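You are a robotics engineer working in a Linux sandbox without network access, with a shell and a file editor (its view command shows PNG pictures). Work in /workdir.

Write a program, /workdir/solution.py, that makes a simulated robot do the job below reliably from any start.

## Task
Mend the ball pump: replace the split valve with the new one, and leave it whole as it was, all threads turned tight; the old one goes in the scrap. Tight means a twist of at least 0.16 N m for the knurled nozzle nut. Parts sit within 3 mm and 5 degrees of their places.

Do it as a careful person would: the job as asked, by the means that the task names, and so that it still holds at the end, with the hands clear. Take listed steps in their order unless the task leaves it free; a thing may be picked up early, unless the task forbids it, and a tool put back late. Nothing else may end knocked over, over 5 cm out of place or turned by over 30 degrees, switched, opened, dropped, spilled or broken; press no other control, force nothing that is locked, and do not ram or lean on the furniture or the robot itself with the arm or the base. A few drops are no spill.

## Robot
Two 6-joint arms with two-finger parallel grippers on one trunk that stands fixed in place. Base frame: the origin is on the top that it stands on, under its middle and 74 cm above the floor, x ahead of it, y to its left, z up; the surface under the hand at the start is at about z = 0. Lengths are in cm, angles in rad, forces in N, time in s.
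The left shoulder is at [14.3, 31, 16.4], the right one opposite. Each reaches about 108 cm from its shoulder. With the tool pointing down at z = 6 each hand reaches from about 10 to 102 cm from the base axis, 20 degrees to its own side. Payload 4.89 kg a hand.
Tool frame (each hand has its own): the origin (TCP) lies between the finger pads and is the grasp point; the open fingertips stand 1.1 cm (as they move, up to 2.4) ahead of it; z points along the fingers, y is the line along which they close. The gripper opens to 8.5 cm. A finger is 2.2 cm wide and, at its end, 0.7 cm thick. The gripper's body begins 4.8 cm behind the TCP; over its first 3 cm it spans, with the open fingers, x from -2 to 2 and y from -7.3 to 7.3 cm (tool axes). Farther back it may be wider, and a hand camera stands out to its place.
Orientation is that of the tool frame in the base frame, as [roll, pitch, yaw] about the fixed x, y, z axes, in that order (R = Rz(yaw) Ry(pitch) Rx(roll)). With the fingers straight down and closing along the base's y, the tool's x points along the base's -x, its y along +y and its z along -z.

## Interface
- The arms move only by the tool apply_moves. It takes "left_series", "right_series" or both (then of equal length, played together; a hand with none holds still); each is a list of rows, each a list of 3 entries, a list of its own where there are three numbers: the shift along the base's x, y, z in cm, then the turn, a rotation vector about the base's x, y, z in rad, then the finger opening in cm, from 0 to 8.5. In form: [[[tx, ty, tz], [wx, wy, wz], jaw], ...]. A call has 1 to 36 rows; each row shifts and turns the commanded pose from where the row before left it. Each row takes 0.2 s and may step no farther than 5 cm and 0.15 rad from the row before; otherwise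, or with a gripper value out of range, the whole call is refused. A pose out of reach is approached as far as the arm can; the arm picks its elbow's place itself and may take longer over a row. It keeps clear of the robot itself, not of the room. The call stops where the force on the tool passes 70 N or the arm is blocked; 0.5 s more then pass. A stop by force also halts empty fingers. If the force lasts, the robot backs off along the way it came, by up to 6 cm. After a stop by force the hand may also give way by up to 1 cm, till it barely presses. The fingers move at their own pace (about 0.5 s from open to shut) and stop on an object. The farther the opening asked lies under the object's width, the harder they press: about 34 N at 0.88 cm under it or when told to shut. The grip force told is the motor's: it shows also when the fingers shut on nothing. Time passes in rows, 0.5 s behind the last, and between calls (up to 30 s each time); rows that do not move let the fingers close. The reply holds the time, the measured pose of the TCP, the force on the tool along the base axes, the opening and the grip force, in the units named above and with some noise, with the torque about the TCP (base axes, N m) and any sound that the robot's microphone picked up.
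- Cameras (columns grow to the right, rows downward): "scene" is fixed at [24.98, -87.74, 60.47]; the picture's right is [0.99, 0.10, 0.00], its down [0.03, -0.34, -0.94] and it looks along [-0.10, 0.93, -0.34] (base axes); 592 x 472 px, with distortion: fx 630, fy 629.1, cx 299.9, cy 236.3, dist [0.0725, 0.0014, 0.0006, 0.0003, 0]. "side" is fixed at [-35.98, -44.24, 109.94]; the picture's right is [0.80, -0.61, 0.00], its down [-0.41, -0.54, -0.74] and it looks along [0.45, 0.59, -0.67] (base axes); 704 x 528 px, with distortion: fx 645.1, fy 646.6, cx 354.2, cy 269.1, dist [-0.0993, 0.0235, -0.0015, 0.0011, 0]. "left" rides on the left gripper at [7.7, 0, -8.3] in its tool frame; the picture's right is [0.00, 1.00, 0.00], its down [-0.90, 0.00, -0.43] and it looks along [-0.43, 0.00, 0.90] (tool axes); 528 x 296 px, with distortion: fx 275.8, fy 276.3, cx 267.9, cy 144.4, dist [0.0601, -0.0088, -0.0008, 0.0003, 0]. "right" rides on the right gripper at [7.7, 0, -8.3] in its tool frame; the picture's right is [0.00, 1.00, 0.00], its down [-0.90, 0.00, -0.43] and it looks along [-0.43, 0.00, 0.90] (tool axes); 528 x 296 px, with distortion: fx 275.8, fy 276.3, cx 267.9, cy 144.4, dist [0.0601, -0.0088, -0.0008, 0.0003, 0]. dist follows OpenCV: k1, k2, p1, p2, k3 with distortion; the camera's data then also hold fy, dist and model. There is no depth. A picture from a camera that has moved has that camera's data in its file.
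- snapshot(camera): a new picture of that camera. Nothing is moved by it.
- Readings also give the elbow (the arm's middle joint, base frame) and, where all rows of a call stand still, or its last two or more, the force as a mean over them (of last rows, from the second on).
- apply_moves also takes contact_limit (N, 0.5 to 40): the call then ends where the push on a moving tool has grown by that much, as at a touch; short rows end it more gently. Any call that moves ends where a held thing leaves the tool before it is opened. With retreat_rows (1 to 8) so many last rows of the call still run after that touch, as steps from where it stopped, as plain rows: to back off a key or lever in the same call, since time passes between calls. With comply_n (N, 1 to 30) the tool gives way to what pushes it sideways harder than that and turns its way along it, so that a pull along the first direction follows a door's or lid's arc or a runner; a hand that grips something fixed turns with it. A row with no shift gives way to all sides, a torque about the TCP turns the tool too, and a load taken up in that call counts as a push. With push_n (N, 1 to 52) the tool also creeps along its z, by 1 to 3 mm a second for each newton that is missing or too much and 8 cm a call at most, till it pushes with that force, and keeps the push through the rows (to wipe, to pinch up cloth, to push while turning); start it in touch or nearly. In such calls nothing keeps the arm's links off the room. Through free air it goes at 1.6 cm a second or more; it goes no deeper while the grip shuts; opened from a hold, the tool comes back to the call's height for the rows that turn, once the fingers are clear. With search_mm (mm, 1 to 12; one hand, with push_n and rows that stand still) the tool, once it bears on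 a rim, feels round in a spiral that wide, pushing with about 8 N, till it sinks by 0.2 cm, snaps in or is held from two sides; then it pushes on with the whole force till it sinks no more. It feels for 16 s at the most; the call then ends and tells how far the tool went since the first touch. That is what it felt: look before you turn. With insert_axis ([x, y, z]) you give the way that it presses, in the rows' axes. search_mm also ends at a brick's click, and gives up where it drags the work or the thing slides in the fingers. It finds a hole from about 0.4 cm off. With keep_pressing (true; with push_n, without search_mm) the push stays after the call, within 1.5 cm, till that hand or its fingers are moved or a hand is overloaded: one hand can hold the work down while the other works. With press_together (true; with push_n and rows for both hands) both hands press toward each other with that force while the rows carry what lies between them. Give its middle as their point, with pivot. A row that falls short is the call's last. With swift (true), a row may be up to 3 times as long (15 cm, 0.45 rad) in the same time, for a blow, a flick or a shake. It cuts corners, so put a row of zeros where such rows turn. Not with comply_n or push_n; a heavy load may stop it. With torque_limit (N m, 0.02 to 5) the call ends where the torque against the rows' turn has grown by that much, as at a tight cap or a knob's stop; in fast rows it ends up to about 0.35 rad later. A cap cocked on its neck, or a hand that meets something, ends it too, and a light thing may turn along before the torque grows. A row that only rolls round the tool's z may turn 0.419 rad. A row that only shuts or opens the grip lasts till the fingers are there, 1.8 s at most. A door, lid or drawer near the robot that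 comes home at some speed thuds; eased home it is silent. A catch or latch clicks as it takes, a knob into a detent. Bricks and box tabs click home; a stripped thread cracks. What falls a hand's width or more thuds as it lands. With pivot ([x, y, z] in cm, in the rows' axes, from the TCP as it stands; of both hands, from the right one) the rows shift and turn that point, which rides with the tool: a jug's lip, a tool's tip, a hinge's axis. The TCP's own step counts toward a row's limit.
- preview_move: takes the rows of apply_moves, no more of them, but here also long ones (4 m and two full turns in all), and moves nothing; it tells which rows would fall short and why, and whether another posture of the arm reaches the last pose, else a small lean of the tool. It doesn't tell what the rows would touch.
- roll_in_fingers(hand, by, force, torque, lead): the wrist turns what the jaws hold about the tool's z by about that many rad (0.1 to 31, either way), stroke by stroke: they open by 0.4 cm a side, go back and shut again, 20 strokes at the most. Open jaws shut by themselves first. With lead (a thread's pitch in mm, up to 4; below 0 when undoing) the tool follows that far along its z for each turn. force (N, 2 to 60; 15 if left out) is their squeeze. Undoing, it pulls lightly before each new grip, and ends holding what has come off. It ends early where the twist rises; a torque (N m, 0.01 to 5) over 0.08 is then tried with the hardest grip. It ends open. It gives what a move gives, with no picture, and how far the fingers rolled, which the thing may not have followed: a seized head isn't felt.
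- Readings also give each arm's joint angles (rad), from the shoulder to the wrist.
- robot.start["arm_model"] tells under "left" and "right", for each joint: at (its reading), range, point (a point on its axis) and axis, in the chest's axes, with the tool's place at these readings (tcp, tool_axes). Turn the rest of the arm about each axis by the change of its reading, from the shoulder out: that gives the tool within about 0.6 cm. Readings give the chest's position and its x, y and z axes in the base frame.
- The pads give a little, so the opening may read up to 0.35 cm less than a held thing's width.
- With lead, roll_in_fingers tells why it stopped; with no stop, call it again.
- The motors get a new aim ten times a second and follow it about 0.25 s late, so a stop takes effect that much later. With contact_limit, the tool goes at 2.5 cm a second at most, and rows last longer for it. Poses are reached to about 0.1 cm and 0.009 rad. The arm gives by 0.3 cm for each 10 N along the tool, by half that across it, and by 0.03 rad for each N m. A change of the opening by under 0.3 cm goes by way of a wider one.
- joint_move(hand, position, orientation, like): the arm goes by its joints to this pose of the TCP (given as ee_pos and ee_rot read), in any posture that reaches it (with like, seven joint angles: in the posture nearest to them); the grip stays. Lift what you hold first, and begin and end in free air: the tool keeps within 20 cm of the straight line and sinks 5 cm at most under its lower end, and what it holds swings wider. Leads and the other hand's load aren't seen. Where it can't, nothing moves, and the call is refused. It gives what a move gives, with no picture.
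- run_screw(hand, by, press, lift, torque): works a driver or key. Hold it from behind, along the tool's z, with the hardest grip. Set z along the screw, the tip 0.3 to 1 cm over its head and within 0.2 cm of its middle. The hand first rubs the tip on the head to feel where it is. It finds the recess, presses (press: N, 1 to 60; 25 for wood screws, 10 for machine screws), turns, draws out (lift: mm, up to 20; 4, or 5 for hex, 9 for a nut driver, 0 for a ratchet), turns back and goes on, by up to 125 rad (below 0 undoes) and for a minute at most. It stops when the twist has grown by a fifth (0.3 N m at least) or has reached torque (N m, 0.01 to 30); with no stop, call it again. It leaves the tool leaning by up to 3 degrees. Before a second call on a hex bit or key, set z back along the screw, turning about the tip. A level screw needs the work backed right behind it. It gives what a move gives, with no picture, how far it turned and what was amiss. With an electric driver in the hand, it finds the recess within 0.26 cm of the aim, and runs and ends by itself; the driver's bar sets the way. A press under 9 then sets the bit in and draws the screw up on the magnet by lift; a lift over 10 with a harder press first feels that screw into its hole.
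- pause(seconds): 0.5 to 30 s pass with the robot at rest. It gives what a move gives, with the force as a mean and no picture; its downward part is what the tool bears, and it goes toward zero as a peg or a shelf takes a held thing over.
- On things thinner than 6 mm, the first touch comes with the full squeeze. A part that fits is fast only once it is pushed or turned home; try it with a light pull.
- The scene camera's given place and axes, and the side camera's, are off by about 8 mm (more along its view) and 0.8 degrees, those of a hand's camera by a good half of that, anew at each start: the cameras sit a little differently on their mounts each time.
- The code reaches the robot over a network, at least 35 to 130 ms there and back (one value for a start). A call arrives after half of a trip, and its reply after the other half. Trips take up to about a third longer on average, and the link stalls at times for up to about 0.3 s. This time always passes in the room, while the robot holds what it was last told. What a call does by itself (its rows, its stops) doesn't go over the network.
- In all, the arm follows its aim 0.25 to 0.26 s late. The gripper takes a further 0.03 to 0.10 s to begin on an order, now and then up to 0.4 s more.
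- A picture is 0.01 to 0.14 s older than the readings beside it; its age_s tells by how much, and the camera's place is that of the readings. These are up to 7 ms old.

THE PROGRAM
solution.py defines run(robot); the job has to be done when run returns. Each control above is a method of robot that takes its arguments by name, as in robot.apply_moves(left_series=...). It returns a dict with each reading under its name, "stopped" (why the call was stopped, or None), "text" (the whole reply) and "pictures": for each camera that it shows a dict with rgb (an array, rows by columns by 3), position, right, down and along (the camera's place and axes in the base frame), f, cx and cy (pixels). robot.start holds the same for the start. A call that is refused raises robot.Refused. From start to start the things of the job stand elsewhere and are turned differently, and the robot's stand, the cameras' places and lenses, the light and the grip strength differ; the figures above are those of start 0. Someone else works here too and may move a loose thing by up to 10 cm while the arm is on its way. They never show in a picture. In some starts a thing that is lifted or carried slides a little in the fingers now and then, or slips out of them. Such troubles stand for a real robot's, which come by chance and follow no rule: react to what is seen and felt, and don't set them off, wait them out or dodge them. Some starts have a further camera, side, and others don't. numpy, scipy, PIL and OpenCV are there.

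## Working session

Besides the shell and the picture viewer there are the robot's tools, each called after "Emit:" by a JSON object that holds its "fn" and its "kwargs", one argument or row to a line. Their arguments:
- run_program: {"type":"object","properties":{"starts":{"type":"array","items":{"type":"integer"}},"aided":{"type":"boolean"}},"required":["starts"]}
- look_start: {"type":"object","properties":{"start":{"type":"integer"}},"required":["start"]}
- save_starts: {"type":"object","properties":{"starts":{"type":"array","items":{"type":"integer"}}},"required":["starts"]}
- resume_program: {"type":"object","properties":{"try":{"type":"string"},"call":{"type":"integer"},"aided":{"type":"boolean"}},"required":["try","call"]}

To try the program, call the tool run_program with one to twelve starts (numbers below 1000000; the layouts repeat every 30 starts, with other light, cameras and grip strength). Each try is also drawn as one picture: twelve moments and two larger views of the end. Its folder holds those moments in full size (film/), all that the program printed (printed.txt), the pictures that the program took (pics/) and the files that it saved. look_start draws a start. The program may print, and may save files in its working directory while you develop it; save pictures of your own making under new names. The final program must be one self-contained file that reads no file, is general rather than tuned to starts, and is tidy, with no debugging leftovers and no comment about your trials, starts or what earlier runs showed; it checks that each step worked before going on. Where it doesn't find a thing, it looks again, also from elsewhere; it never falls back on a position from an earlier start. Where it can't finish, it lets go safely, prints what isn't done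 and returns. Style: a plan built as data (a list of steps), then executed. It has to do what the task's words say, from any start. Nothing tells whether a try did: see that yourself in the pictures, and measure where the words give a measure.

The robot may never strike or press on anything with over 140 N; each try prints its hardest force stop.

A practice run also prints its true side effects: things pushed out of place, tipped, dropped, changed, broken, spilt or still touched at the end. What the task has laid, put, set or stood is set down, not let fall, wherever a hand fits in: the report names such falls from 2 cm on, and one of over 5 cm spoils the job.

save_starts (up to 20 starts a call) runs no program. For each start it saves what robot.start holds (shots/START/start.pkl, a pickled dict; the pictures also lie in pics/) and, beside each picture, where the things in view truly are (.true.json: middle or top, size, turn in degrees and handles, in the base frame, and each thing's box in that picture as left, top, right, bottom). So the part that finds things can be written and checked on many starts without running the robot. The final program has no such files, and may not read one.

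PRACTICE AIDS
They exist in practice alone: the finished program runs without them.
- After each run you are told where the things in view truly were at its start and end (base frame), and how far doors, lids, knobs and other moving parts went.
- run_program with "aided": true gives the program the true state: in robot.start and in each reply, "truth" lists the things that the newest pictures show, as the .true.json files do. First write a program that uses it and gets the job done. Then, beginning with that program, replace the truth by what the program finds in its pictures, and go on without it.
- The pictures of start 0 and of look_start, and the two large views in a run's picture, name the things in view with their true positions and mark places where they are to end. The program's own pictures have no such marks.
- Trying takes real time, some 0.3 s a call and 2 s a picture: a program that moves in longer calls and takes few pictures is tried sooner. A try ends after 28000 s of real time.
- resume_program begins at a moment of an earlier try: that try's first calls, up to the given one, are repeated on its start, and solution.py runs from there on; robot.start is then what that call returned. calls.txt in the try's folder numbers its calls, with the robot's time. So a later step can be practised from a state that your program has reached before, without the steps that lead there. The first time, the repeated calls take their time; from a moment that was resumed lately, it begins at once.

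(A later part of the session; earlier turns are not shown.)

Emit:
{"fn": "run_program", "kwargs": {
  "starts": [202,203,204,205,206,207,208,209,210,211,212,213]
}}

```text
start 202: the program ran to its end; ended at 558 s after 206 calls; force stops 0; side effects: none; picture: runs/027_start202/film.png
truly, at the start (base frame, cm): valve middle [28.9, 29.9, 1.2], turned 162.0 degrees; pump nozzle middle [17.0, 20.0, 17.3], turned -90.0 degrees; knurled nozzle nut middle [17.0, 20.0, 14.8], turned -90.0 degrees; scrap top [22.1, 38.9, 0.4], turned -93.0 degrees; leaflet middle [46.4, 24.0, 13.3], turned -95.0 degrees; pump body middle [17.0, 20.0, 7.9], turned -90.0 degrees; insulating tape middle [53.0, -12.0, 1.0], turned -90.0 degrees; scrap tray middle [22.1, 38.9, 1.4], turned -93.0 degrees
truly, at the end (base frame, cm): valve middle [17.0, 20.0, 14.8], turned 149.0 degrees; pump nozzle middle [17.0, 20.0, 17.3], turned -90.0 degrees; knurled nozzle nut middle [17.0, 20.0, 14.8], turned -166.0 degrees; split valve middle [22.2, 39.0, 1.6], turned -121.0 degrees; scrap top [22.1, 38.9, 0.4], turned -93.0 degrees; leaflet middle [46.4, 24.0, 13.3], turned -95.0 degrees; insulating tape middle [53.0, -12.0, 1.0], turned -90.0 degrees
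The pump is mended and the split valve is in the scrap.

start 203: the program ran to its end; ended at 598 s after 217 calls; force stops 0; side effects: none; picture: runs/027_start203/film.png
truly, at the start (base frame, cm): valve middle [22.7, 25.0, 1.2], turned 161.0 degrees; pump nozzle middle [17.0, 20.0, 17.3], turned -90.0 degrees; knurled nozzle nut middle [17.0, 20.0, 14.8], turned -90.0 degrees; wiring chart middle [51.4, -45.0, 13.3], turned -90.0 degrees; leaflet middle [40.4, 24.3, 13.3], turned -84.0 degrees; insulating tape middle [53.0, -12.0, 1.0], turned -90.0 degrees
truly, at the end (base frame, cm): valve middle [17.0, 20.0, 14.8], turned 173.0 degrees; pump nozzle middle [17.0, 20.0, 17.3], turned -92.0 degrees; knurled nozzle nut middle [17.0, 20.0, 14.8], turned -150.0 degrees; split valve middle [18.9, 37.4, 1.6], turned 17.0 degrees; scrap top [17.9, 37.5, 0.4], turned -96.0 degrees; leaflet middle [40.4, 24.3, 13.3], turned -84.0 degrees; insulating tape middle [53.0, -12.0, 1.0], turned -90.0 degrees
The pump is mended and the split valve is in the scrap.

start 204: the program ran to its end; ended at 742 s after 325 calls; force stops 0; side effects: none; picture: runs/027_start204/film.png
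truly, at the start (base frame, cm): valve middle [7.8, 7.1, 1.2], turned -62.0 degrees; pump nozzle middle [17.0, 20.0, 17.3], turned -90.0 degrees; knurled nozzle nut middle [17.0, 20.0, 14.8], turned -90.0 degrees; scrap top [19.7, 37.6, 0.4], turned -94.0 degrees; wiring chart middle [51.4, -45.0, 13.3], turned -90.0 degrees; leaflet middle [45.1, 21.0, 13.3], turned -109.0 degrees; insulating tape middle [53.0, -12.0, 1.0], turned -90.0 degrees; scrap tray middle [19.7, 37.6, 1.4], turned -94.0 degrees
truly, at the end (base frame, cm): valve middle [17.0, 20.0, 14.8], turned 59.0 degrees; pump nozzle middle [17.0, 20.0, 17.3], turned -93.0 degrees; knurled nozzle nut middle [17.0, 20.0, 14.8], turned -143.0 degrees; split valve middle [20.7, 37.5, 1.6], turned 42.0 degrees; scrap top [19.7, 37.6, 0.4], turned -94.0 degrees; leaflet middle [45.1, 21.0, 13.3], turned -109.0 degrees; insulating tape middle [53.0, -12.0, 1.0], turned -90.0 degrees
Setback: the new valve has slipped out of the fingers.
The pump is mended and the split valve is in the scrap.

start 205: the program ran to its end; ended at 594 s after 226 calls; force stops 0; side effects: none; picture: runs/027_start205/film.png
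truly, at the start (base frame, cm): valve middle [9.8, 30.2, 1.2], turned -32.0 degrees; pump nozzle middle [17.0, 20.0, 17.3], turned -90.0 degrees; knurled nozzle nut middle [17.0, 20.0, 14.8], turned -90.0 degrees; scrap top [23.1, 39.8, 0.4], turned -124.0 degrees; leaflet middle [43.2, 22.0, 13.3], turned -93.0 degrees; insulating tape middle [53.0, -12.0, 1.0], turned -90.0 degrees; pump body middle [17.0, 20.0, 7.9], turned -90.0 degrees
truly, at the end (base frame, cm): valve middle [17.0, 20.0, 14.8], turned 8.0 degrees; pump nozzle middle [17.0, 20.0, 17.3], turned -91.0 degrees; knurled nozzle nut middle [17.0, 20.0, 14.8], turned -168.0 degrees; split valve middle [23.1, 39.9, 1.6], turned -91.0 degrees; scrap top [23.1, 39.8, 0.4], turned -124.0 degrees; leaflet middle [43.2, 22.0, 13.3], turned -93.0 degrees; insulating tape middle [53.0, -12.0, 1.0], turned -90.0 degrees
The pump is mended and the split valve is in the scrap.

start 206: the program ran to its end; ended at 1568 s after 810 calls; force stops 0; side effects: none; picture: runs/027_start206/film.png
truly, at the start (base frame, cm): valve middle [11.7, 5.2, 1.2], turned 85.0 degrees; pump nozzle middle [17.0, 20.0, 17.3], turned -90.0 degrees; knurled nozzle nut middle [17.0, 20.0, 14.8], turned -90.0 degrees; wiring chart middle [51.4, -45.0, 13.3], turned -90.0 degrees; insulating tape middle [53.0, -12.0, 1.0], turned -90.0 degrees
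truly, at the end (base frame, cm): valve middle [17.0, 19.9, 14.8], turned -38.0 degrees; pump nozzle middle [17.0, 20.0, 17.3], turned -36.0 degrees; knurled nozzle nut middle [17.0, 20.0, 14.8], turned -109.0 degrees; split valve middle [21.4, 39.7, 1.6], turned -33.0 degrees; scrap top [20.2, 40.1, 0.4], turned -109.0 degrees; leaflet middle [37.9, 15.6, 13.3], turned -89.0 degrees; insulating tape middle [53.0, -12.0, 1.0], turned -90.0 degrees
Setback: the new valve has slipped out of the fingers.
Setback: the new valve has slipped out of the fingers.
Setback: the new valve cannot be stood upright.
Setback: the hand did not get where it was sent (out of reach).
Setback: the nozzle has slipped out of the fingers.
Setback: the nozzle has slipped out of the fingers.
Setback: the nozzle has slipped out of the fingers.
The pump is mended and the split valve is in the scrap.

start 207: the program ran to its end; ended at 626 s after 268 calls; force stops 0; side effects: none; picture: runs/027_start207/film.png
truly, at the start (base frame, cm): valve middle [9.2, 23.1, 1.2], turned -116.0 degrees; pump nozzle middle [17.0, 20.0, 17.3], turned -90.0 degrees; knurled nozzle nut middle [17.0, 20.0, 14.8], turned -90.0 degrees; scrap top [25.3, 35.1, 0.4], turned -115.0 degrees; leaflet middle [44.8, 13.8, 13.3], turned -91.0 degrees; insulating tape middle [53.0, -12.0, 1.0], turned -90.0 degrees; pump body middle [17.0, 20.0, 7.9], turned -90.0 degrees
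truly, at the end (base frame, cm): valve middle [17.0, 20.0, 14.8], turned -71.0 degrees; pump nozzle middle [17.0, 20.0, 17.3], turned -86.0 degrees; knurled nozzle nut middle [17.0, 20.0, 14.8], turned -75.0 degrees; split valve middle [25.5, 35.2, 1.6], turned -131.0 degrees; scrap top [25.3, 35.1, 0.4], turned -115.0 degrees; leaflet middle [44.8, 13.8, 13.3], turned -91.0 degrees; insulating tape middle [53.0, -12.0, 1.0], turned -90.0 degrees
Setback: the nozzle nut has slipped out of the fingers.
Setback: the nozzle nut has slipped out of the fingers.
The pump is mended and the split valve is in the scrap.

start 208: the program ran to its end; ended at 524 s after 203 calls; force stops 0; side effects: none; picture: runs/027_start208/film.png
truly, at the start (base frame, cm): valve middle [25.3, 25.4, 1.2], turned 62.0 degrees; pump nozzle middle [17.0, 20.0, 17.3], turned -90.0 degrees; knurled nozzle nut middle [17.0, 20.0, 14.8], turned -90.0 degrees; scrap top [1.1, 21.8, 0.4], turned -85.0 degrees; ream of paper middle [-5.0, 84.8, 38.3], turned 2.0 degrees; leaflet middle [45.1, 19.2, 13.3], turned -102.0 degrees; insulating tape middle [53.0, -12.0, 1.0], turned -90.0 degrees
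truly, at the end (base frame, cm): pump nozzle middle [17.0, 20.0, 17.3], turned -89.0 degrees; knurled nozzle nut middle [17.0, 20.0, 14.8], turned -151.0 degrees; split valve middle [1.2, 21.7, 1.6], turned -90.0 degrees; scrap top [1.1, 21.8, 0.4], turned -85.0 degrees; ream of paper middle [-5.0, 84.8, 38.3], turned 2.0 degrees; leaflet middle [45.1, 19.2, 13.3], turned -102.0 degrees; insulating tape middle [53.0, -12.0, 1.0], turned -90.0 degrees
The pump is mended and the split valve is in the scrap.

start 209: the program ran to its end; ended at 548 s after 205 calls; force stops 0; side effects: none; picture: runs/027_start209/film.png
truly, at the start (base frame, cm): valve middle [24.4, 29.4, 1.2], turned 78.0 degrees; pump nozzle middle [17.0, 20.0, 17.3], turned -90.0 degrees; knurled nozzle nut middle [17.0, 20.0, 14.8], turned -90.0 degrees; scrap top [26.1, 39.2, 0.4], turned -118.0 degrees; leaflet middle [49.5, 19.8, 13.3], turned -86.0 degrees; scrap tray middle [26.1, 39.2, 1.4], turned -118.0 degrees; insulating tape middle [53.0, -12.0, 1.0], turned -90.0 degrees
truly, at the end (base frame, cm): valve middle [17.0, 20.0, 14.8], turned 64.0 degrees; pump nozzle middle [17.0, 20.0, 17.3], turned -94.0 degrees; knurled nozzle nut middle [17.0, 20.0, 14.8], turned -149.0 degrees; split valve middle [26.2, 39.2, 1.6], turned -106.0 degrees; scrap top [26.1, 39.2, 0.4], turned -118.0 degrees; leaflet middle [49.5, 19.8, 13.3], turned -86.0 degrees; insulating tape middle [53.0, -12.0, 1.0], turned -90.0 degrees
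The pump is mended and the split valve is in the scrap.

start 210: the program ran to its end; ended at 547 s after 203 calls; force stops 0; side effects: none; picture: runs/027_start210/film.png
truly, at the start (base frame, cm): valve middle [3.9, 17.6, 1.2], turned 80.0 degrees; pump nozzle middle [17.0, 20.0, 17.3], turned -90.0 degrees; knurled nozzle nut middle [17.0, 20.0, 14.8], turned -90.0 degrees; scrap top [24.1, 37.3, 0.4], turned -75.0 degrees; leaflet middle [44.9, 20.0, 13.3], turned -89.0 degrees; insulating tape middle [53.0, -12.0, 1.0], turned -90.0 degrees; pump body middle [17.0, 20.0, 7.9], turned -90.0 degrees
truly, at the end (base frame, cm): valve middle [17.0, 20.0, 14.8], turned 81.0 degrees; pump nozzle middle [17.0, 20.0, 17.3], turned -86.0 degrees; knurled nozzle nut middle [17.0, 20.0, 14.8], turned -148.0 degrees; split valve middle [24.1, 37.4, 1.6], turned -87.0 degrees; scrap top [24.1, 37.3, 0.4], turned -75.0 degrees; leaflet middle [44.9, 20.0, 13.3], turned -89.0 degrees; insulating tape middle [53.0, -12.0, 1.0], turned -90.0 degrees
The pump is mended and the split valve is in the scrap.

start 211: the program ran to its end; ended at 595 s after 240 calls; force stops 0; side effects: none; picture: runs/027_start211/film.png
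truly, at the start (base frame, cm): valve middle [15.8, 5.0, 1.2], turned 38.0 degrees; pump nozzle middle [17.0, 20.0, 17.3], turned -90.0 degrees; knurled nozzle nut middle [17.0, 20.0, 14.8], turned -90.0 degrees; scrap top [4.3, 24.9, 0.4], turned 111.0 degrees; leaflet middle [45.4, 19.5, 13.3], turned -93.0 degrees; pump body middle [17.0, 20.0, 7.9], turned -90.0 degrees; insulating tape middle [53.0, -12.0, 1.0], turned -90.0 degrees
truly, at the end (base frame, cm): valve middle [17.0, 20.0, 14.8], turned -7.0 degrees; pump nozzle middle [17.0, 20.0, 17.3], turned -90.0 degrees; knurled nozzle nut middle [17.0, 20.0, 14.8], turned -149.0 degrees; split valve middle [4.3, 25.0, 1.6], turned -84.0 degrees; scrap top [4.3, 24.9, 0.4], turned 111.0 degrees; leaflet middle [45.4, 19.5, 13.3], turned -93.0 degrees; insulating tape middle [53.0, -12.0, 1.0], turned -90.0 degrees
The pump is mended and the split valve is in the scrap.

start 212: the program ran to its end; ended at 543 s after 203 calls; force stops 0; side effects: none; picture: runs/027_start212/film.png
truly, at the start (base frame, cm): valve middle [2.6, 25.7, 1.2], turned -15.0 degrees; pump nozzle middle [17.0, 20.0, 17.3], turned -90.0 degrees; knurled nozzle nut middle [17.0, 20.0, 14.8], turned -90.0 degrees; scrap top [19.3, 36.3, 0.4], turned -77.0 degrees; wiring chart middle [51.4, -45.0, 13.3], turned -90.0 degrees; leaflet middle [44.5, 20.9, 13.3], turned -79.0 degrees; insulating tape middle [53.0, -12.0, 1.0], turned -90.0 degrees; scrap tray middle [19.3, 36.3, 1.4], turned -77.0 degrees
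truly, at the end (base frame, cm): valve middle [17.0, 20.0, 14.8], turned -13.0 degrees; pump nozzle middle [17.0, 20.0, 17.3], turned -103.0 degrees; knurled nozzle nut middle [17.0, 20.0, 14.8], turned -160.0 degrees; split valve middle [20.6, 36.6, 1.6], turned -135.0 degrees; scrap top [19.3, 36.3, 0.4], turned -77.0 degrees; leaflet middle [44.5, 20.9, 13.3], turned -79.0 degrees; insulating tape middle [53.0, -12.0, 1.0], turned -90.0 degrees
The pump is mended and the split valve is in the scrap.

start 213: the program ran to its end; ended at 564 s after 207 calls; force stops 0; side effects: none; picture: runs/027_start213/film.png
truly, at the start (base frame, cm): valve middle [9.6, 16.0, 1.2], turned -14.0 degrees; pump nozzle middle [17.0, 25.0, 17.3], turned -90.0 degrees; knurled nozzle nut middle [17.0, 25.0, 14.8], turned -90.0 degrees; scrap top [18.8, 39.6, 0.4], turned -86.0 degrees; wiring chart middle [51.4, -40.0, 13.3], turned -90.0 degrees; leaflet middle [39.9, 26.2, 13.3], turned -94.0 degrees; insulating tape middle [53.0, -7.0, 1.0], turned -90.0 degrees; pump body middle [17.0, 25.0, 7.9], turned -90.0 degrees; blue plug middle [18.9, -30.8, 0.7], turned -90.0 degrees; yellow plug middle [18.9, -23.2, 0.7], turned -90.0 degrees; yellow plug middle [18.9, -17.8, 0.7], turned -90.0 degrees; scrap tray middle [18.8, 39.6, 1.4], turned -86.0 degrees
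truly, at the end (base frame, cm): valve middle [17.0, 25.0, 14.8], turned -13.0 degrees; pump nozzle middle [17.0, 25.0, 17.3], turned -91.0 degrees; knurled nozzle nut middle [17.0, 25.0, 14.8], turned -155.0 degrees; split valve middle [20.1, 37.5, 1.6], turned 45.0 degrees; scrap top [18.8, 39.6, 0.4], turned -86.0 degrees; insulating tape middle [53.0, -7.0, 1.0], turned -90.0 degrees; leaflet middle [39.9, 26.2, 13.3], turned -94.0 degrees
The pump is mended and the split valve is in the scrap.
```

```bash
cd /workdir && ls && ls runs | tail -20 && wc -l solution.py src/*.py && cat build.sh && md5sum solution.py
```

```text
ba.py
build.sh
cases.pkl
cols.pkl
cols.py
crop.py
drop.py
e1.py
e10.py
e11.py
e12.py
e13.py
e14.py
e15.py
e16.py
e17.py
e2.py
e3.py
e4.py
e5.py
e6.py
e7.py
e8.py
e9.py
ed.py
flip.py
geo.py
lib.py
lib0.py
logs.py
mont.py
pics
prof.py
ref.pkl
ref.py
ref2.pkl
ref2.py
runs
shots
show.py
solution.py
src
src_v1
src_v2
start0
t.py
t1.py
t10.py
t11.py
t12.py
t13.py
t14.py
t15.py
t16.py
t17.py
t18.py
t19.py
t2.py
t20.py
t21.py
t22.py
t3.py
t4.py
t5.py
t6.py
t7.py
t8.py
t9.py
tab.py
v
valve_views.pkl
x1.py
025_start135
025_start136
025_start137
025_start138
025_start139
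025_start140
025_start141
026_start23
027_start202
027_start203
027_start204
027_start205
027_start206
027_start207
027_start208
027_start209
027_start210
027_start211
027_start212
027_start213
  1679 solution.py
   147 src/collect.py
    67 src/dev.py
   729 src/job.py
   300 src/motion.py
   216 src/things.py
   434 src/vision.py
  3572 total
#!/bin/sh
# build.sh final | dev [experiment file]
cd /workdir
cat src/motion.py src/things.py src/vision.py src/job.py > solution.py
[ "$1" = dev ] && cat src/dev.py $2 >> solution.py
python3 -c "import ast;ast.parse(open('solution.py').read())" && wc -l solution.py
b4938e817a96889ad34fb259968e80e5  solution.py
```

```bash
cd /workdir && sed -n 1,420p solution.py
```

```text
"""Mends the ball pump: nut and nozzle off, split valve into the scrap, new valve in, nozzle on, nut tight.

The right arm does the work and its camera the seeing; the left arm only gets out of the way. The camera is
calibrated on the screws of the pump's plate, and things are found by matching painted models of them with its
pictures. PLAN, at the end, lists the steps, each with the check that tells whether it is done.
Lengths are in cm, angles in rad, forces in N.
"""
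from collections import Counter, namedtuple
from dataclasses import dataclass
from itertools import chain, combinations, product

import cv2
import numpy as np
from scipy.optimize import least_squares
from scipy.spatial.transform import Rotation

UP = np.array([0.0, 0.0, 1.0])


class Setback(Exception):
    """An attempt at a step has not worked."""


# ---------------------------------------------------------------- geometry

def unit(v):
    return np.asarray(v, float) / np.linalg.norm(v)


def turn(vector):
    return Rotation.from_rotvec(vector).as_matrix()


def turn_between(a, b):
    """Rotation vector that takes the orientation a to b."""
    return Rotation.from_matrix(b @ a.T).as_rotvec()


def level(angle):
    return np.array([np.cos(angle), np.sin(angle), 0.0])


def at_height(p, z):
    return np.array([p[0], p[1], z], float)


def raised(pose, height):
    return pose[0] + height * UP, pose[1]


def backed(pose, distance):
    return pose[0] - distance * pose[1][:, 2], pose[1]


def alike(a, b):
    """Whether two poses are much the same."""
    return np.abs(a[0] - b[0]).max() < 2.5 and np.abs(a[1] - b[1]).max() < 0.3


def apart(a, b):
    """Distance of two points as seen from above."""
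    return float(np.hypot(a[0] - b[0], a[1] - b[1]))


def pointing_down(heading, lean=0.0):
    """Tool orientation whose camera faces `heading`, the fingers leant that way by `lean`."""
    return turn(heading * UP) @ turn([0, -lean, 0]) @ np.diag([-1.0, 1.0, -1.0])


class Block:
    """An obstacle: a box whose upright edges may be rounded, up to a cylinder."""

    def __init__(self, centre, half, radius=0.0, axes=np.eye(3)):
        self.centre, self.half = np.array(centre, float), np.array(half, float)
        self.radius, self.axes = radius, axes

    def distance(self, points):
        q = np.abs((points - self.centre) @ self.axes) - self.half
        flat = np.hypot(np.maximum(q[:, 0], 0), np.maximum(q[:, 1], 0))
        flat += np.minimum(q[:, :2].max(axis=1), 0) - self.radius
        outside = np.hypot(np.maximum(flat, 0), np.maximum(q[:, 2], 0))
        return outside + np.minimum(np.maximum(flat, q[:, 2]), 0)

    def outline(self):
        """Points that span it."""
        corners = np.array(list(product((-1, 1), repeat=3))) * self.half
        rim = self.radius * np.array([level(k * np.pi / 6) for k in range(12)])
        return self.centre + (corners[:, None] + rim).reshape(-1, 3) @ self.axes.T


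class Patches:
    """An obstacle of even height that covers the table wherever a map round the centre is not free."""
    STEP, REACH, HEIGHT = 0.5, 60, 8.0

    def __init__(self, centre, free):
        self.centre = centre
        free = cv2.morphologyEx(free.astype(np.uint8), cv2.MORPH_CLOSE, np.ones((3, 3)))
        self.margin = cv2.distanceTransform(free, cv2.DIST_L2, 3) * self.STEP

    def distance(self, points):
        cells = ((points - self.centre)[:, :2] + self.REACH) / self.STEP
        x, y = np.clip(cells.round().astype(int), 0, len(self.margin) - 1).T
        return np.hypot(self.margin[y, x], np.maximum(points[:, 2] - self.HEIGHT, 0))


def column(p, radius, height):
    return Block(at_height(p, height / 2), [0, 0, height / 2], radius)


# ---------------------------------------------------------------- the robot's own build

RIGHT_FOOT, LEFT_FOOT = np.array([6.0, -42.0, 0.0]), np.array([6.0, 42.0, 0.0])
SHOULDER = RIGHT_FOOT + 16.4 * UP
UPPER_ARM, FOREARM, STRETCH_LIMIT = 42.5, 39.2, 80.7
WRIST_ASIDE, WRIST_LINK, TOOL_LENGTH = 13.4, 10.0, 24.2
ROLL_LIMIT = 2.85
FINGERTIP = 2.38
WIDE_OPEN = 8.5
ROBOT_BLOCKS = [
    column(LEFT_FOOT, 7.6, 24),
    column([0, 0], 5.6, 8),
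    Block([-2.5, 0, 9.5], [10, 3.3, 1.8]),
    Block([-8, 0, 42], [0, 0, 34], 2.6, turn([0, -0.23, 0])),
]


def wrist_axes(p, z):
    """The right arm's sideways axis and its last link but one, for a tool at p along z."""
    reach = p - TOOL_LENGTH * z - RIGHT_FOOT
    pan = np.arctan2(reach[1], reach[0]) - np.arcsin(min(1, WRIST_ASIDE / np.hypot(*reach[:2])))
    aside = level(pan + np.pi / 2)
    return aside, unit(np.cross(z, aside))


def arm_span(p, R):
    """From the right shoulder to the far end of the forearm."""
    aside, link = wrist_axes(p, R[:, 2])
    return p - TOOL_LENGTH * R[:, 2] - WRIST_LINK * link - WRIST_ASIDE * aside - SHOULDER


def within_reach(pose):
    """The pose, drawn toward the shoulder if the arm doesn't get that far."""
    span = arm_span(*pose)
    return pose[0] - max(0, np.linalg.norm(span) - STRETCH_LIMIT) * unit(span), pose[1]


def wrist_roll(p, R):
    link = wrist_axes(p, R[:, 2])[1]
    return np.arctan2(np.cross(R[:, 0], link) @ R[:, 2], -link @ R[:, 0])


def between(a, b, share):
    """The pose a share of the way from a to b that keeps the wrist's roll inside its range."""
    p = a[0] + share * (b[0] - a[0])
    z = unit(a[1][:, 2] + share * (b[1][:, 2] - a[1][:, 2]))
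    roll = (1 - share) * wrist_roll(*a) + share * wrist_roll(*b)
    x = -turn(roll * z) @ wrist_axes(p, z)[1]
    return p, np.column_stack([x, np.cross(z, x), z])


def poses_along(a, b, step=4.0, eased=False):
    """The rows' poses from a to b; eased, they start and end slowly."""
    spin = max(np.linalg.norm(turn_between(a[1], b[1])), abs(wrist_roll(*b) - wrist_roll(*a)))
    count = int(np.ceil(max(np.linalg.norm(b[0] - a[0]) / step, spin / 0.14, 0.1) * (1.5 if eased else 1)))
    while True:
        shares = np.arange(1, count) / count
        if eased:
            shares = shares ** 2 * (3 - 2 * shares)
        poses = [a] + [between(a, b, share) for share in shares] + [b]
        if all(np.linalg.norm(turn_between(u[1], v[1])) < 0.145 for u, v in zip(poses, poses[1:])):
            return poses[1:]
        count += 1 + count // 8


def finger_balls(p, R, jaw):
    """Balls (x, y, z, radius) that fill the two pads."""
    tip = FINGERTIP - 1.3 * (jaw / WIDE_OPEN) ** 3
    balls = np.array([[x, side * (jaw / 2 + 0.4), tip - back, 0.5]
                      for side in (-1, 1) for x in (-0.65, 0.65) for back in (0.5, 1.5, 2.5)])
    return np.column_stack([balls[:, :3] @ R.T + p, balls[:, 3]])


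def body_balls(p, R, jaw):
    """Balls (x, y, z, radius) that fill the right gripper behind its pads, the wrist and the forearm."""
    balls = [[0, 0, -7, 2.4], [8.2, 0, -9.8, 2.1], [5.3, 0, -11, 1.2], [-4.2, 0, -10.2, 2.2]]
    balls += [[0, 0, z, 4.0] for z in (-12, -15, -18, -21, -24, -27)]
    for side in (-1, 1):
        balls += [[0, side * (jaw / 2 + 1.3), -2.8, 1.9], [0, side * (jaw / 4 + 3.3), -5.2, 2.0],
                  [0, side * 4.6, -8, 2.1]]
    balls = np.array(balls, float)
    balls[:, :3] = balls[:, :3] @ R.T + p
    aside, link = wrist_axes(p, R[:, 2])
    span = arm_span(p, R)
    inner, length = SHOULDER + span, np.linalg.norm(span)
    outer = inner + WRIST_ASIDE * aside
    bend = np.arccos(np.clip((FOREARM ** 2 + length ** 2 - UPPER_ARM ** 2) / (2 * FOREARM * length), -1, 1))
    to_elbow = -turn(bend * aside) @ unit(span)
    links = [outer + k * link for k in (-2, 4)] + [inner + k * aside for k in (-1.5, 4, 9)]
    links += [inner + k * to_elbow for k in range(6, 36, 6)]
    return np.vstack([balls, np.column_stack([links, np.full(len(links), 4.6)])])


def gap(balls, blocks):
    return min([(b.distance(balls[:, :3]) - balls[:, 3]).min() for b in blocks], default=np.inf)


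def tool_pose(model, joints):
    """The tool's pose in the chest's axes at these joint angles."""
    R, p = np.eye(3), np.zeros(3)
    for axis, point, change in zip(model['axis'], model['point'], np.subtract(joints, model['at'])):
        step = turn(change * np.array(axis))
        p, R = p + R @ (point - step @ point), R @ step
    return p + R @ model['tcp'], R @ np.transpose(model['tool_axes'])


def as_rows(poses, jaw):
    return [[(b[0] - a[0]).tolist(), turn_between(a[1], b[1]).tolist(), float(jaw)]
            for a, b in zip(poses, poses[1:])]


class Hand:
    """One arm. It keeps track of the commanded pose, from which the rows count."""

    def __init__(self, robot, side):
        self.robot, self.side, self.reply = robot, side, robot.start
        self.aim = self.pose
        self.jaw = min(WIDE_OPEN, self.reading('width'))

    def reading(self, name):
        return np.array(self.reply[f'{self.side}_{name}'], float)

    @property
    def pose(self):
        return self.reading('ee_pos'), Rotation.from_euler('xyz', self.reading('ee_rot')).as_matrix()

    @property
    def stopped(self):
        return self.reply['stopped'] or ''

    def miss(self, goal):
        p, R = self.pose
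        return max(np.linalg.norm(p - goal[0]), 15 * np.linalg.norm(turn_between(goal[1], R)))

    def play(self, poses, **options):
        self.reply = self.robot.apply_moves(**{f'{self.side}_series': as_rows(poses, self.jaw)}, **options)

    def follow(self, poses, rest=1, **options):
        """Goes through the poses, then stands for `rest` rows. Tells whether it got there."""
        poses = [self.aim] + list(poses)
        poses += [poses[-1]] * rest
        for first in range(0, len(poses) - 1, 36):
            stretch = poses[first:first + 37]
            goal = stretch[-1]
            self.play(stretch, **options)
            if not self.stopped and not options and self.miss(goal) > 0.22:
                self.play([goal] * 3)
            if self.stopped or self.miss(goal) > 0.5:
                self.aim = self.pose
                return False
            p, R = self.pose
            self.aim = goal[0] + 0.3 * (p - goal[0]), turn(0.3 * turn_between(goal[1], R)) @ goal[1]
        return True

    def move(self, p, R=None, step=3.0, **options):
        """A straight move. With a contact limit it goes at an even pace, else eased."""
        goal = np.array(p, float), self.aim[1] if R is None else R
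        return self.follow(poses_along(self.aim, goal, step, eased=not options), **options)

    def can_follow(self, poses):
        """Asks the robot whether the arm gets through these poses without meeting itself."""
        poses = [self.aim] + list(poses)
        if len(poses) > 37:
            poses = [poses[i] for i in np.linspace(0, len(poses) - 1, 37).round().astype(int)]
        reply = self.robot.preview_move(**{f'{self.side}_series': as_rows(poses, self.jaw)})
        return 'fall short' not in reply['text']

    def set_jaw(self, jaw):
        self.jaw = float(np.clip(jaw, 0, WIDE_OPEN))
        self.follow([], rest=3)

    def feel_in(self, push, width):
        """Presses down and feels round for the hole."""
        self.follow([], rest=5, push_n=push, search_mm=width)
        self.aim = self.pose

    def roll(self, **options):
        """Turns what is between the fingers, stroke by stroke. Tells how far they rolled."""
        self.reply = self.robot.roll_in_fingers(hand=self.side, **options)
        self.aim = self.pose
        return abs(self.reply['fingers rolled'])

    def sweep_joints(self, postures):
        """Goes through the postures, each joint at an even pace."""
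        model = self.robot.start['arm_model'][self.side]
        poses = [tool_pose(model, self.reading('joint angles'))]
        for a, b in zip([self.reading('joint angles')] + postures, postures):
            count = max(1, int(np.abs(np.subtract(b, a)).max() / 0.055 + 1))
            poses += [tool_pose(model, q) for q in np.linspace(a, b, count + 1)[1:]]
        shift, twist = self.aim[0] - poses[0][0], self.aim[1] @ poses[0][1].T
        return self.follow([(p + shift, twist @ R) for p, R in poses[1:]])


# ---------------------------------------------------------------- the things of the job

Place = namedtuple('Place', 'foot axis')
Solid = namedtuple('Solid', 'owner material points')


def posture(place):
    return 'upright' if place.axis[2] > 0.7 else 'inverted' if place.axis[2] < -0.7 else 'lying'


def by_its_ends(axis):
    """Whether the fingers close along this axis, given in the tool's frame."""
    return abs(axis[1]) > 0.7


def yaw_of(vector):
    return float(np.arctan2(vector[1], vector[0]))


def circle(centre, axis, radius):
    across = unit(np.cross(axis, [1, 0, 0] if abs(axis[0]) < 0.7 else [0, 1, 0]))
    angles = np.linspace(0, 2 * np.pi, 20, endpoint=False)[:, None]
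    return centre + radius * (np.cos(angles) * across + np.sin(angles) * np.cross(axis, across))


def oblong(centre, yaw, length, width):
    corners = [[i * length / 2, j * width / 2, 0] for i in (-1, 1) for j in (-1, 1)]
    return centre + corners @ turn(yaw * UP).T


@dataclass(eq=False)
class Part:
    """A turned part. Heights count from its foot."""
    name: str
    sections: list        # from the foot up: material and rings as (height, radius)
    width: float          # where the fingers hold it
    grip: float           # height of the fingertips
    seat: float           # height of its foot over the table when it is in the pump
    rest: float = 0.0     # it lies this much over its seat until it is screwed down
    bore: tuple = ()      # radius of the hole through it, at its foot and at its top
    droop: float = 0.0    # lying on its side, its top end points down by this angle

    @property
    def height(self):
        return self.sections[-1][1][-1][0]

    @property
    def radius(self):
        return max(r for _, rings in self.sections for _, r in rings)

    @property
    def material(self):
        return self.sections[0][0]

    def middle(self, place):
        return place.foot + self.height / 2 * place.axis

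    def widths(self, axis):
        """The least and the most that it measures between the pads, with this axis in the tool's frame."""
        return (min(self.width, self.height), self.height) if by_its_ends(axis) else (self.width, 2 * self.radius)

    def lying(self, middle, yaw, floor):
        axis = np.cos(self.droop) * level(yaw) - np.sin(self.droop) * UP
        return Place(at_height(at_height(middle, 0) - self.height / 2 * axis, floor + self.radius), axis)

    def reversed(self, place):
        return Place(place.foot + self.height * place.axis, -place.axis)

    def outline(self, place):
        return np.vstack([circle(place.foot + h * place.axis, place.axis, r)
                          for _, rings in self.sections for h, r in rings])

    def solids(self, place, eye):
        """Its convex pieces, the one farthest from the eye first."""
        foot, axis = place
        pieces = [Solid(self, material, np.vstack([circle(foot + h * axis, axis, r) for h, r in rings]))
                  for material, rings in self.sections]
        if (eye - self.middle(place)) @ axis < 0:
            pieces.reverse()
        if self.bore:
            ends = [circle(foot + h * axis, axis, r) for h, r in zip((0, self.height), self.bore)]
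            pieces.append(Solid(self, 'hole', np.vstack(ends)))
        return pieces


VALVE_RINGS = [(0, 0.55), (0.15, 0.7), (2.25, 0.7), (2.4, 0.55)]
OLD_VALVE = Part('split valve', [('brown', VALVE_RINGS)], width=1.4, grip=1.42, seat=13.6)
NEW_VALVE = Part('new valve', [('green', VALVE_RINGS)], width=1.4, grip=1.42, seat=13.6)
NOZZLE = Part('nozzle', [('brass', [(0, 1.15), (0.25, 1.15)]),
                         ('brass', [(0.25, 0.95), (2.25, 0.95), (2.75, 0.5)]),
                         ('brass', [(2.75, 0.5), (3.7, 0.45)]),
                         ('black', [(3.7, 0.4), (4.1, 0.4), (4.9, 0.18)])],
              width=1.9, grip=0.5, seat=14.8, droop=0.11)
NUT = Part('nozzle nut', [('black', [(0, 1.62), (1.8, 1.62)])],
           width=3.25, grip=0.25, seat=13.9, rest=0.48, bore=(1.2, 1.0))
HEAD_TOP, NECK_TOP, FLANGE_TOP = 13.6, 14.8, 15.05
PITCH_MM, THREAD_ANGLE, TIGHT_TWIST = 1.6, 6 * np.pi, 0.25
WORKING_RANGE, ROLLING_RANGE = 36, 60
PLATE_SIZE, HOLDER_SIZE, SCREW_SPACING = (13.2, 8.6, 0.6), (9.2, 4.4, 2.6), (11.37, 6.82, 0.8)
TRAY_SIZE, TRAY_FLOOR = (12.0, 9.0, 2.8), 0.4
LEAFLET_LEAN, LEAFLET_WIDTH, LEAFLET_LENGTH = 0.49, 42.0, 30.0


def rests_upside_down(lift):
    """Upside down, the nut comes to rest this far over its seat, with its lip on the nozzle's flange."""
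    return -0.35 < NUT.seat + lift - FLANGE_TOP < 0.4


def pump_solids(spot, yaw, stack, eye, lift=0.0):
    """The pump's head with these parts on it, the last one raised by `lift`, in the order of painting."""
    def drum(owner, material, radius, low, high):
        return Solid(owner, material, np.vstack([circle(at_height(spot, z), UP, radius) for z in (low, high)]))

    head = [oblong(at_height(spot, z), yaw, 3.3, 3.3) for z in (12.6, HEAD_TOP)]
    solids = [Solid('head', 'black', np.vstack(head)), drum('neck', 'brass', 1.2, HEAD_TOP, NECK_TOP),
              drum('bore', 'dark', 0.75, NECK_TOP, NECK_TOP)]
    for part in stack:
        foot = at_height(spot, part.seat + (lift if part is stack[-1] else 0))
```

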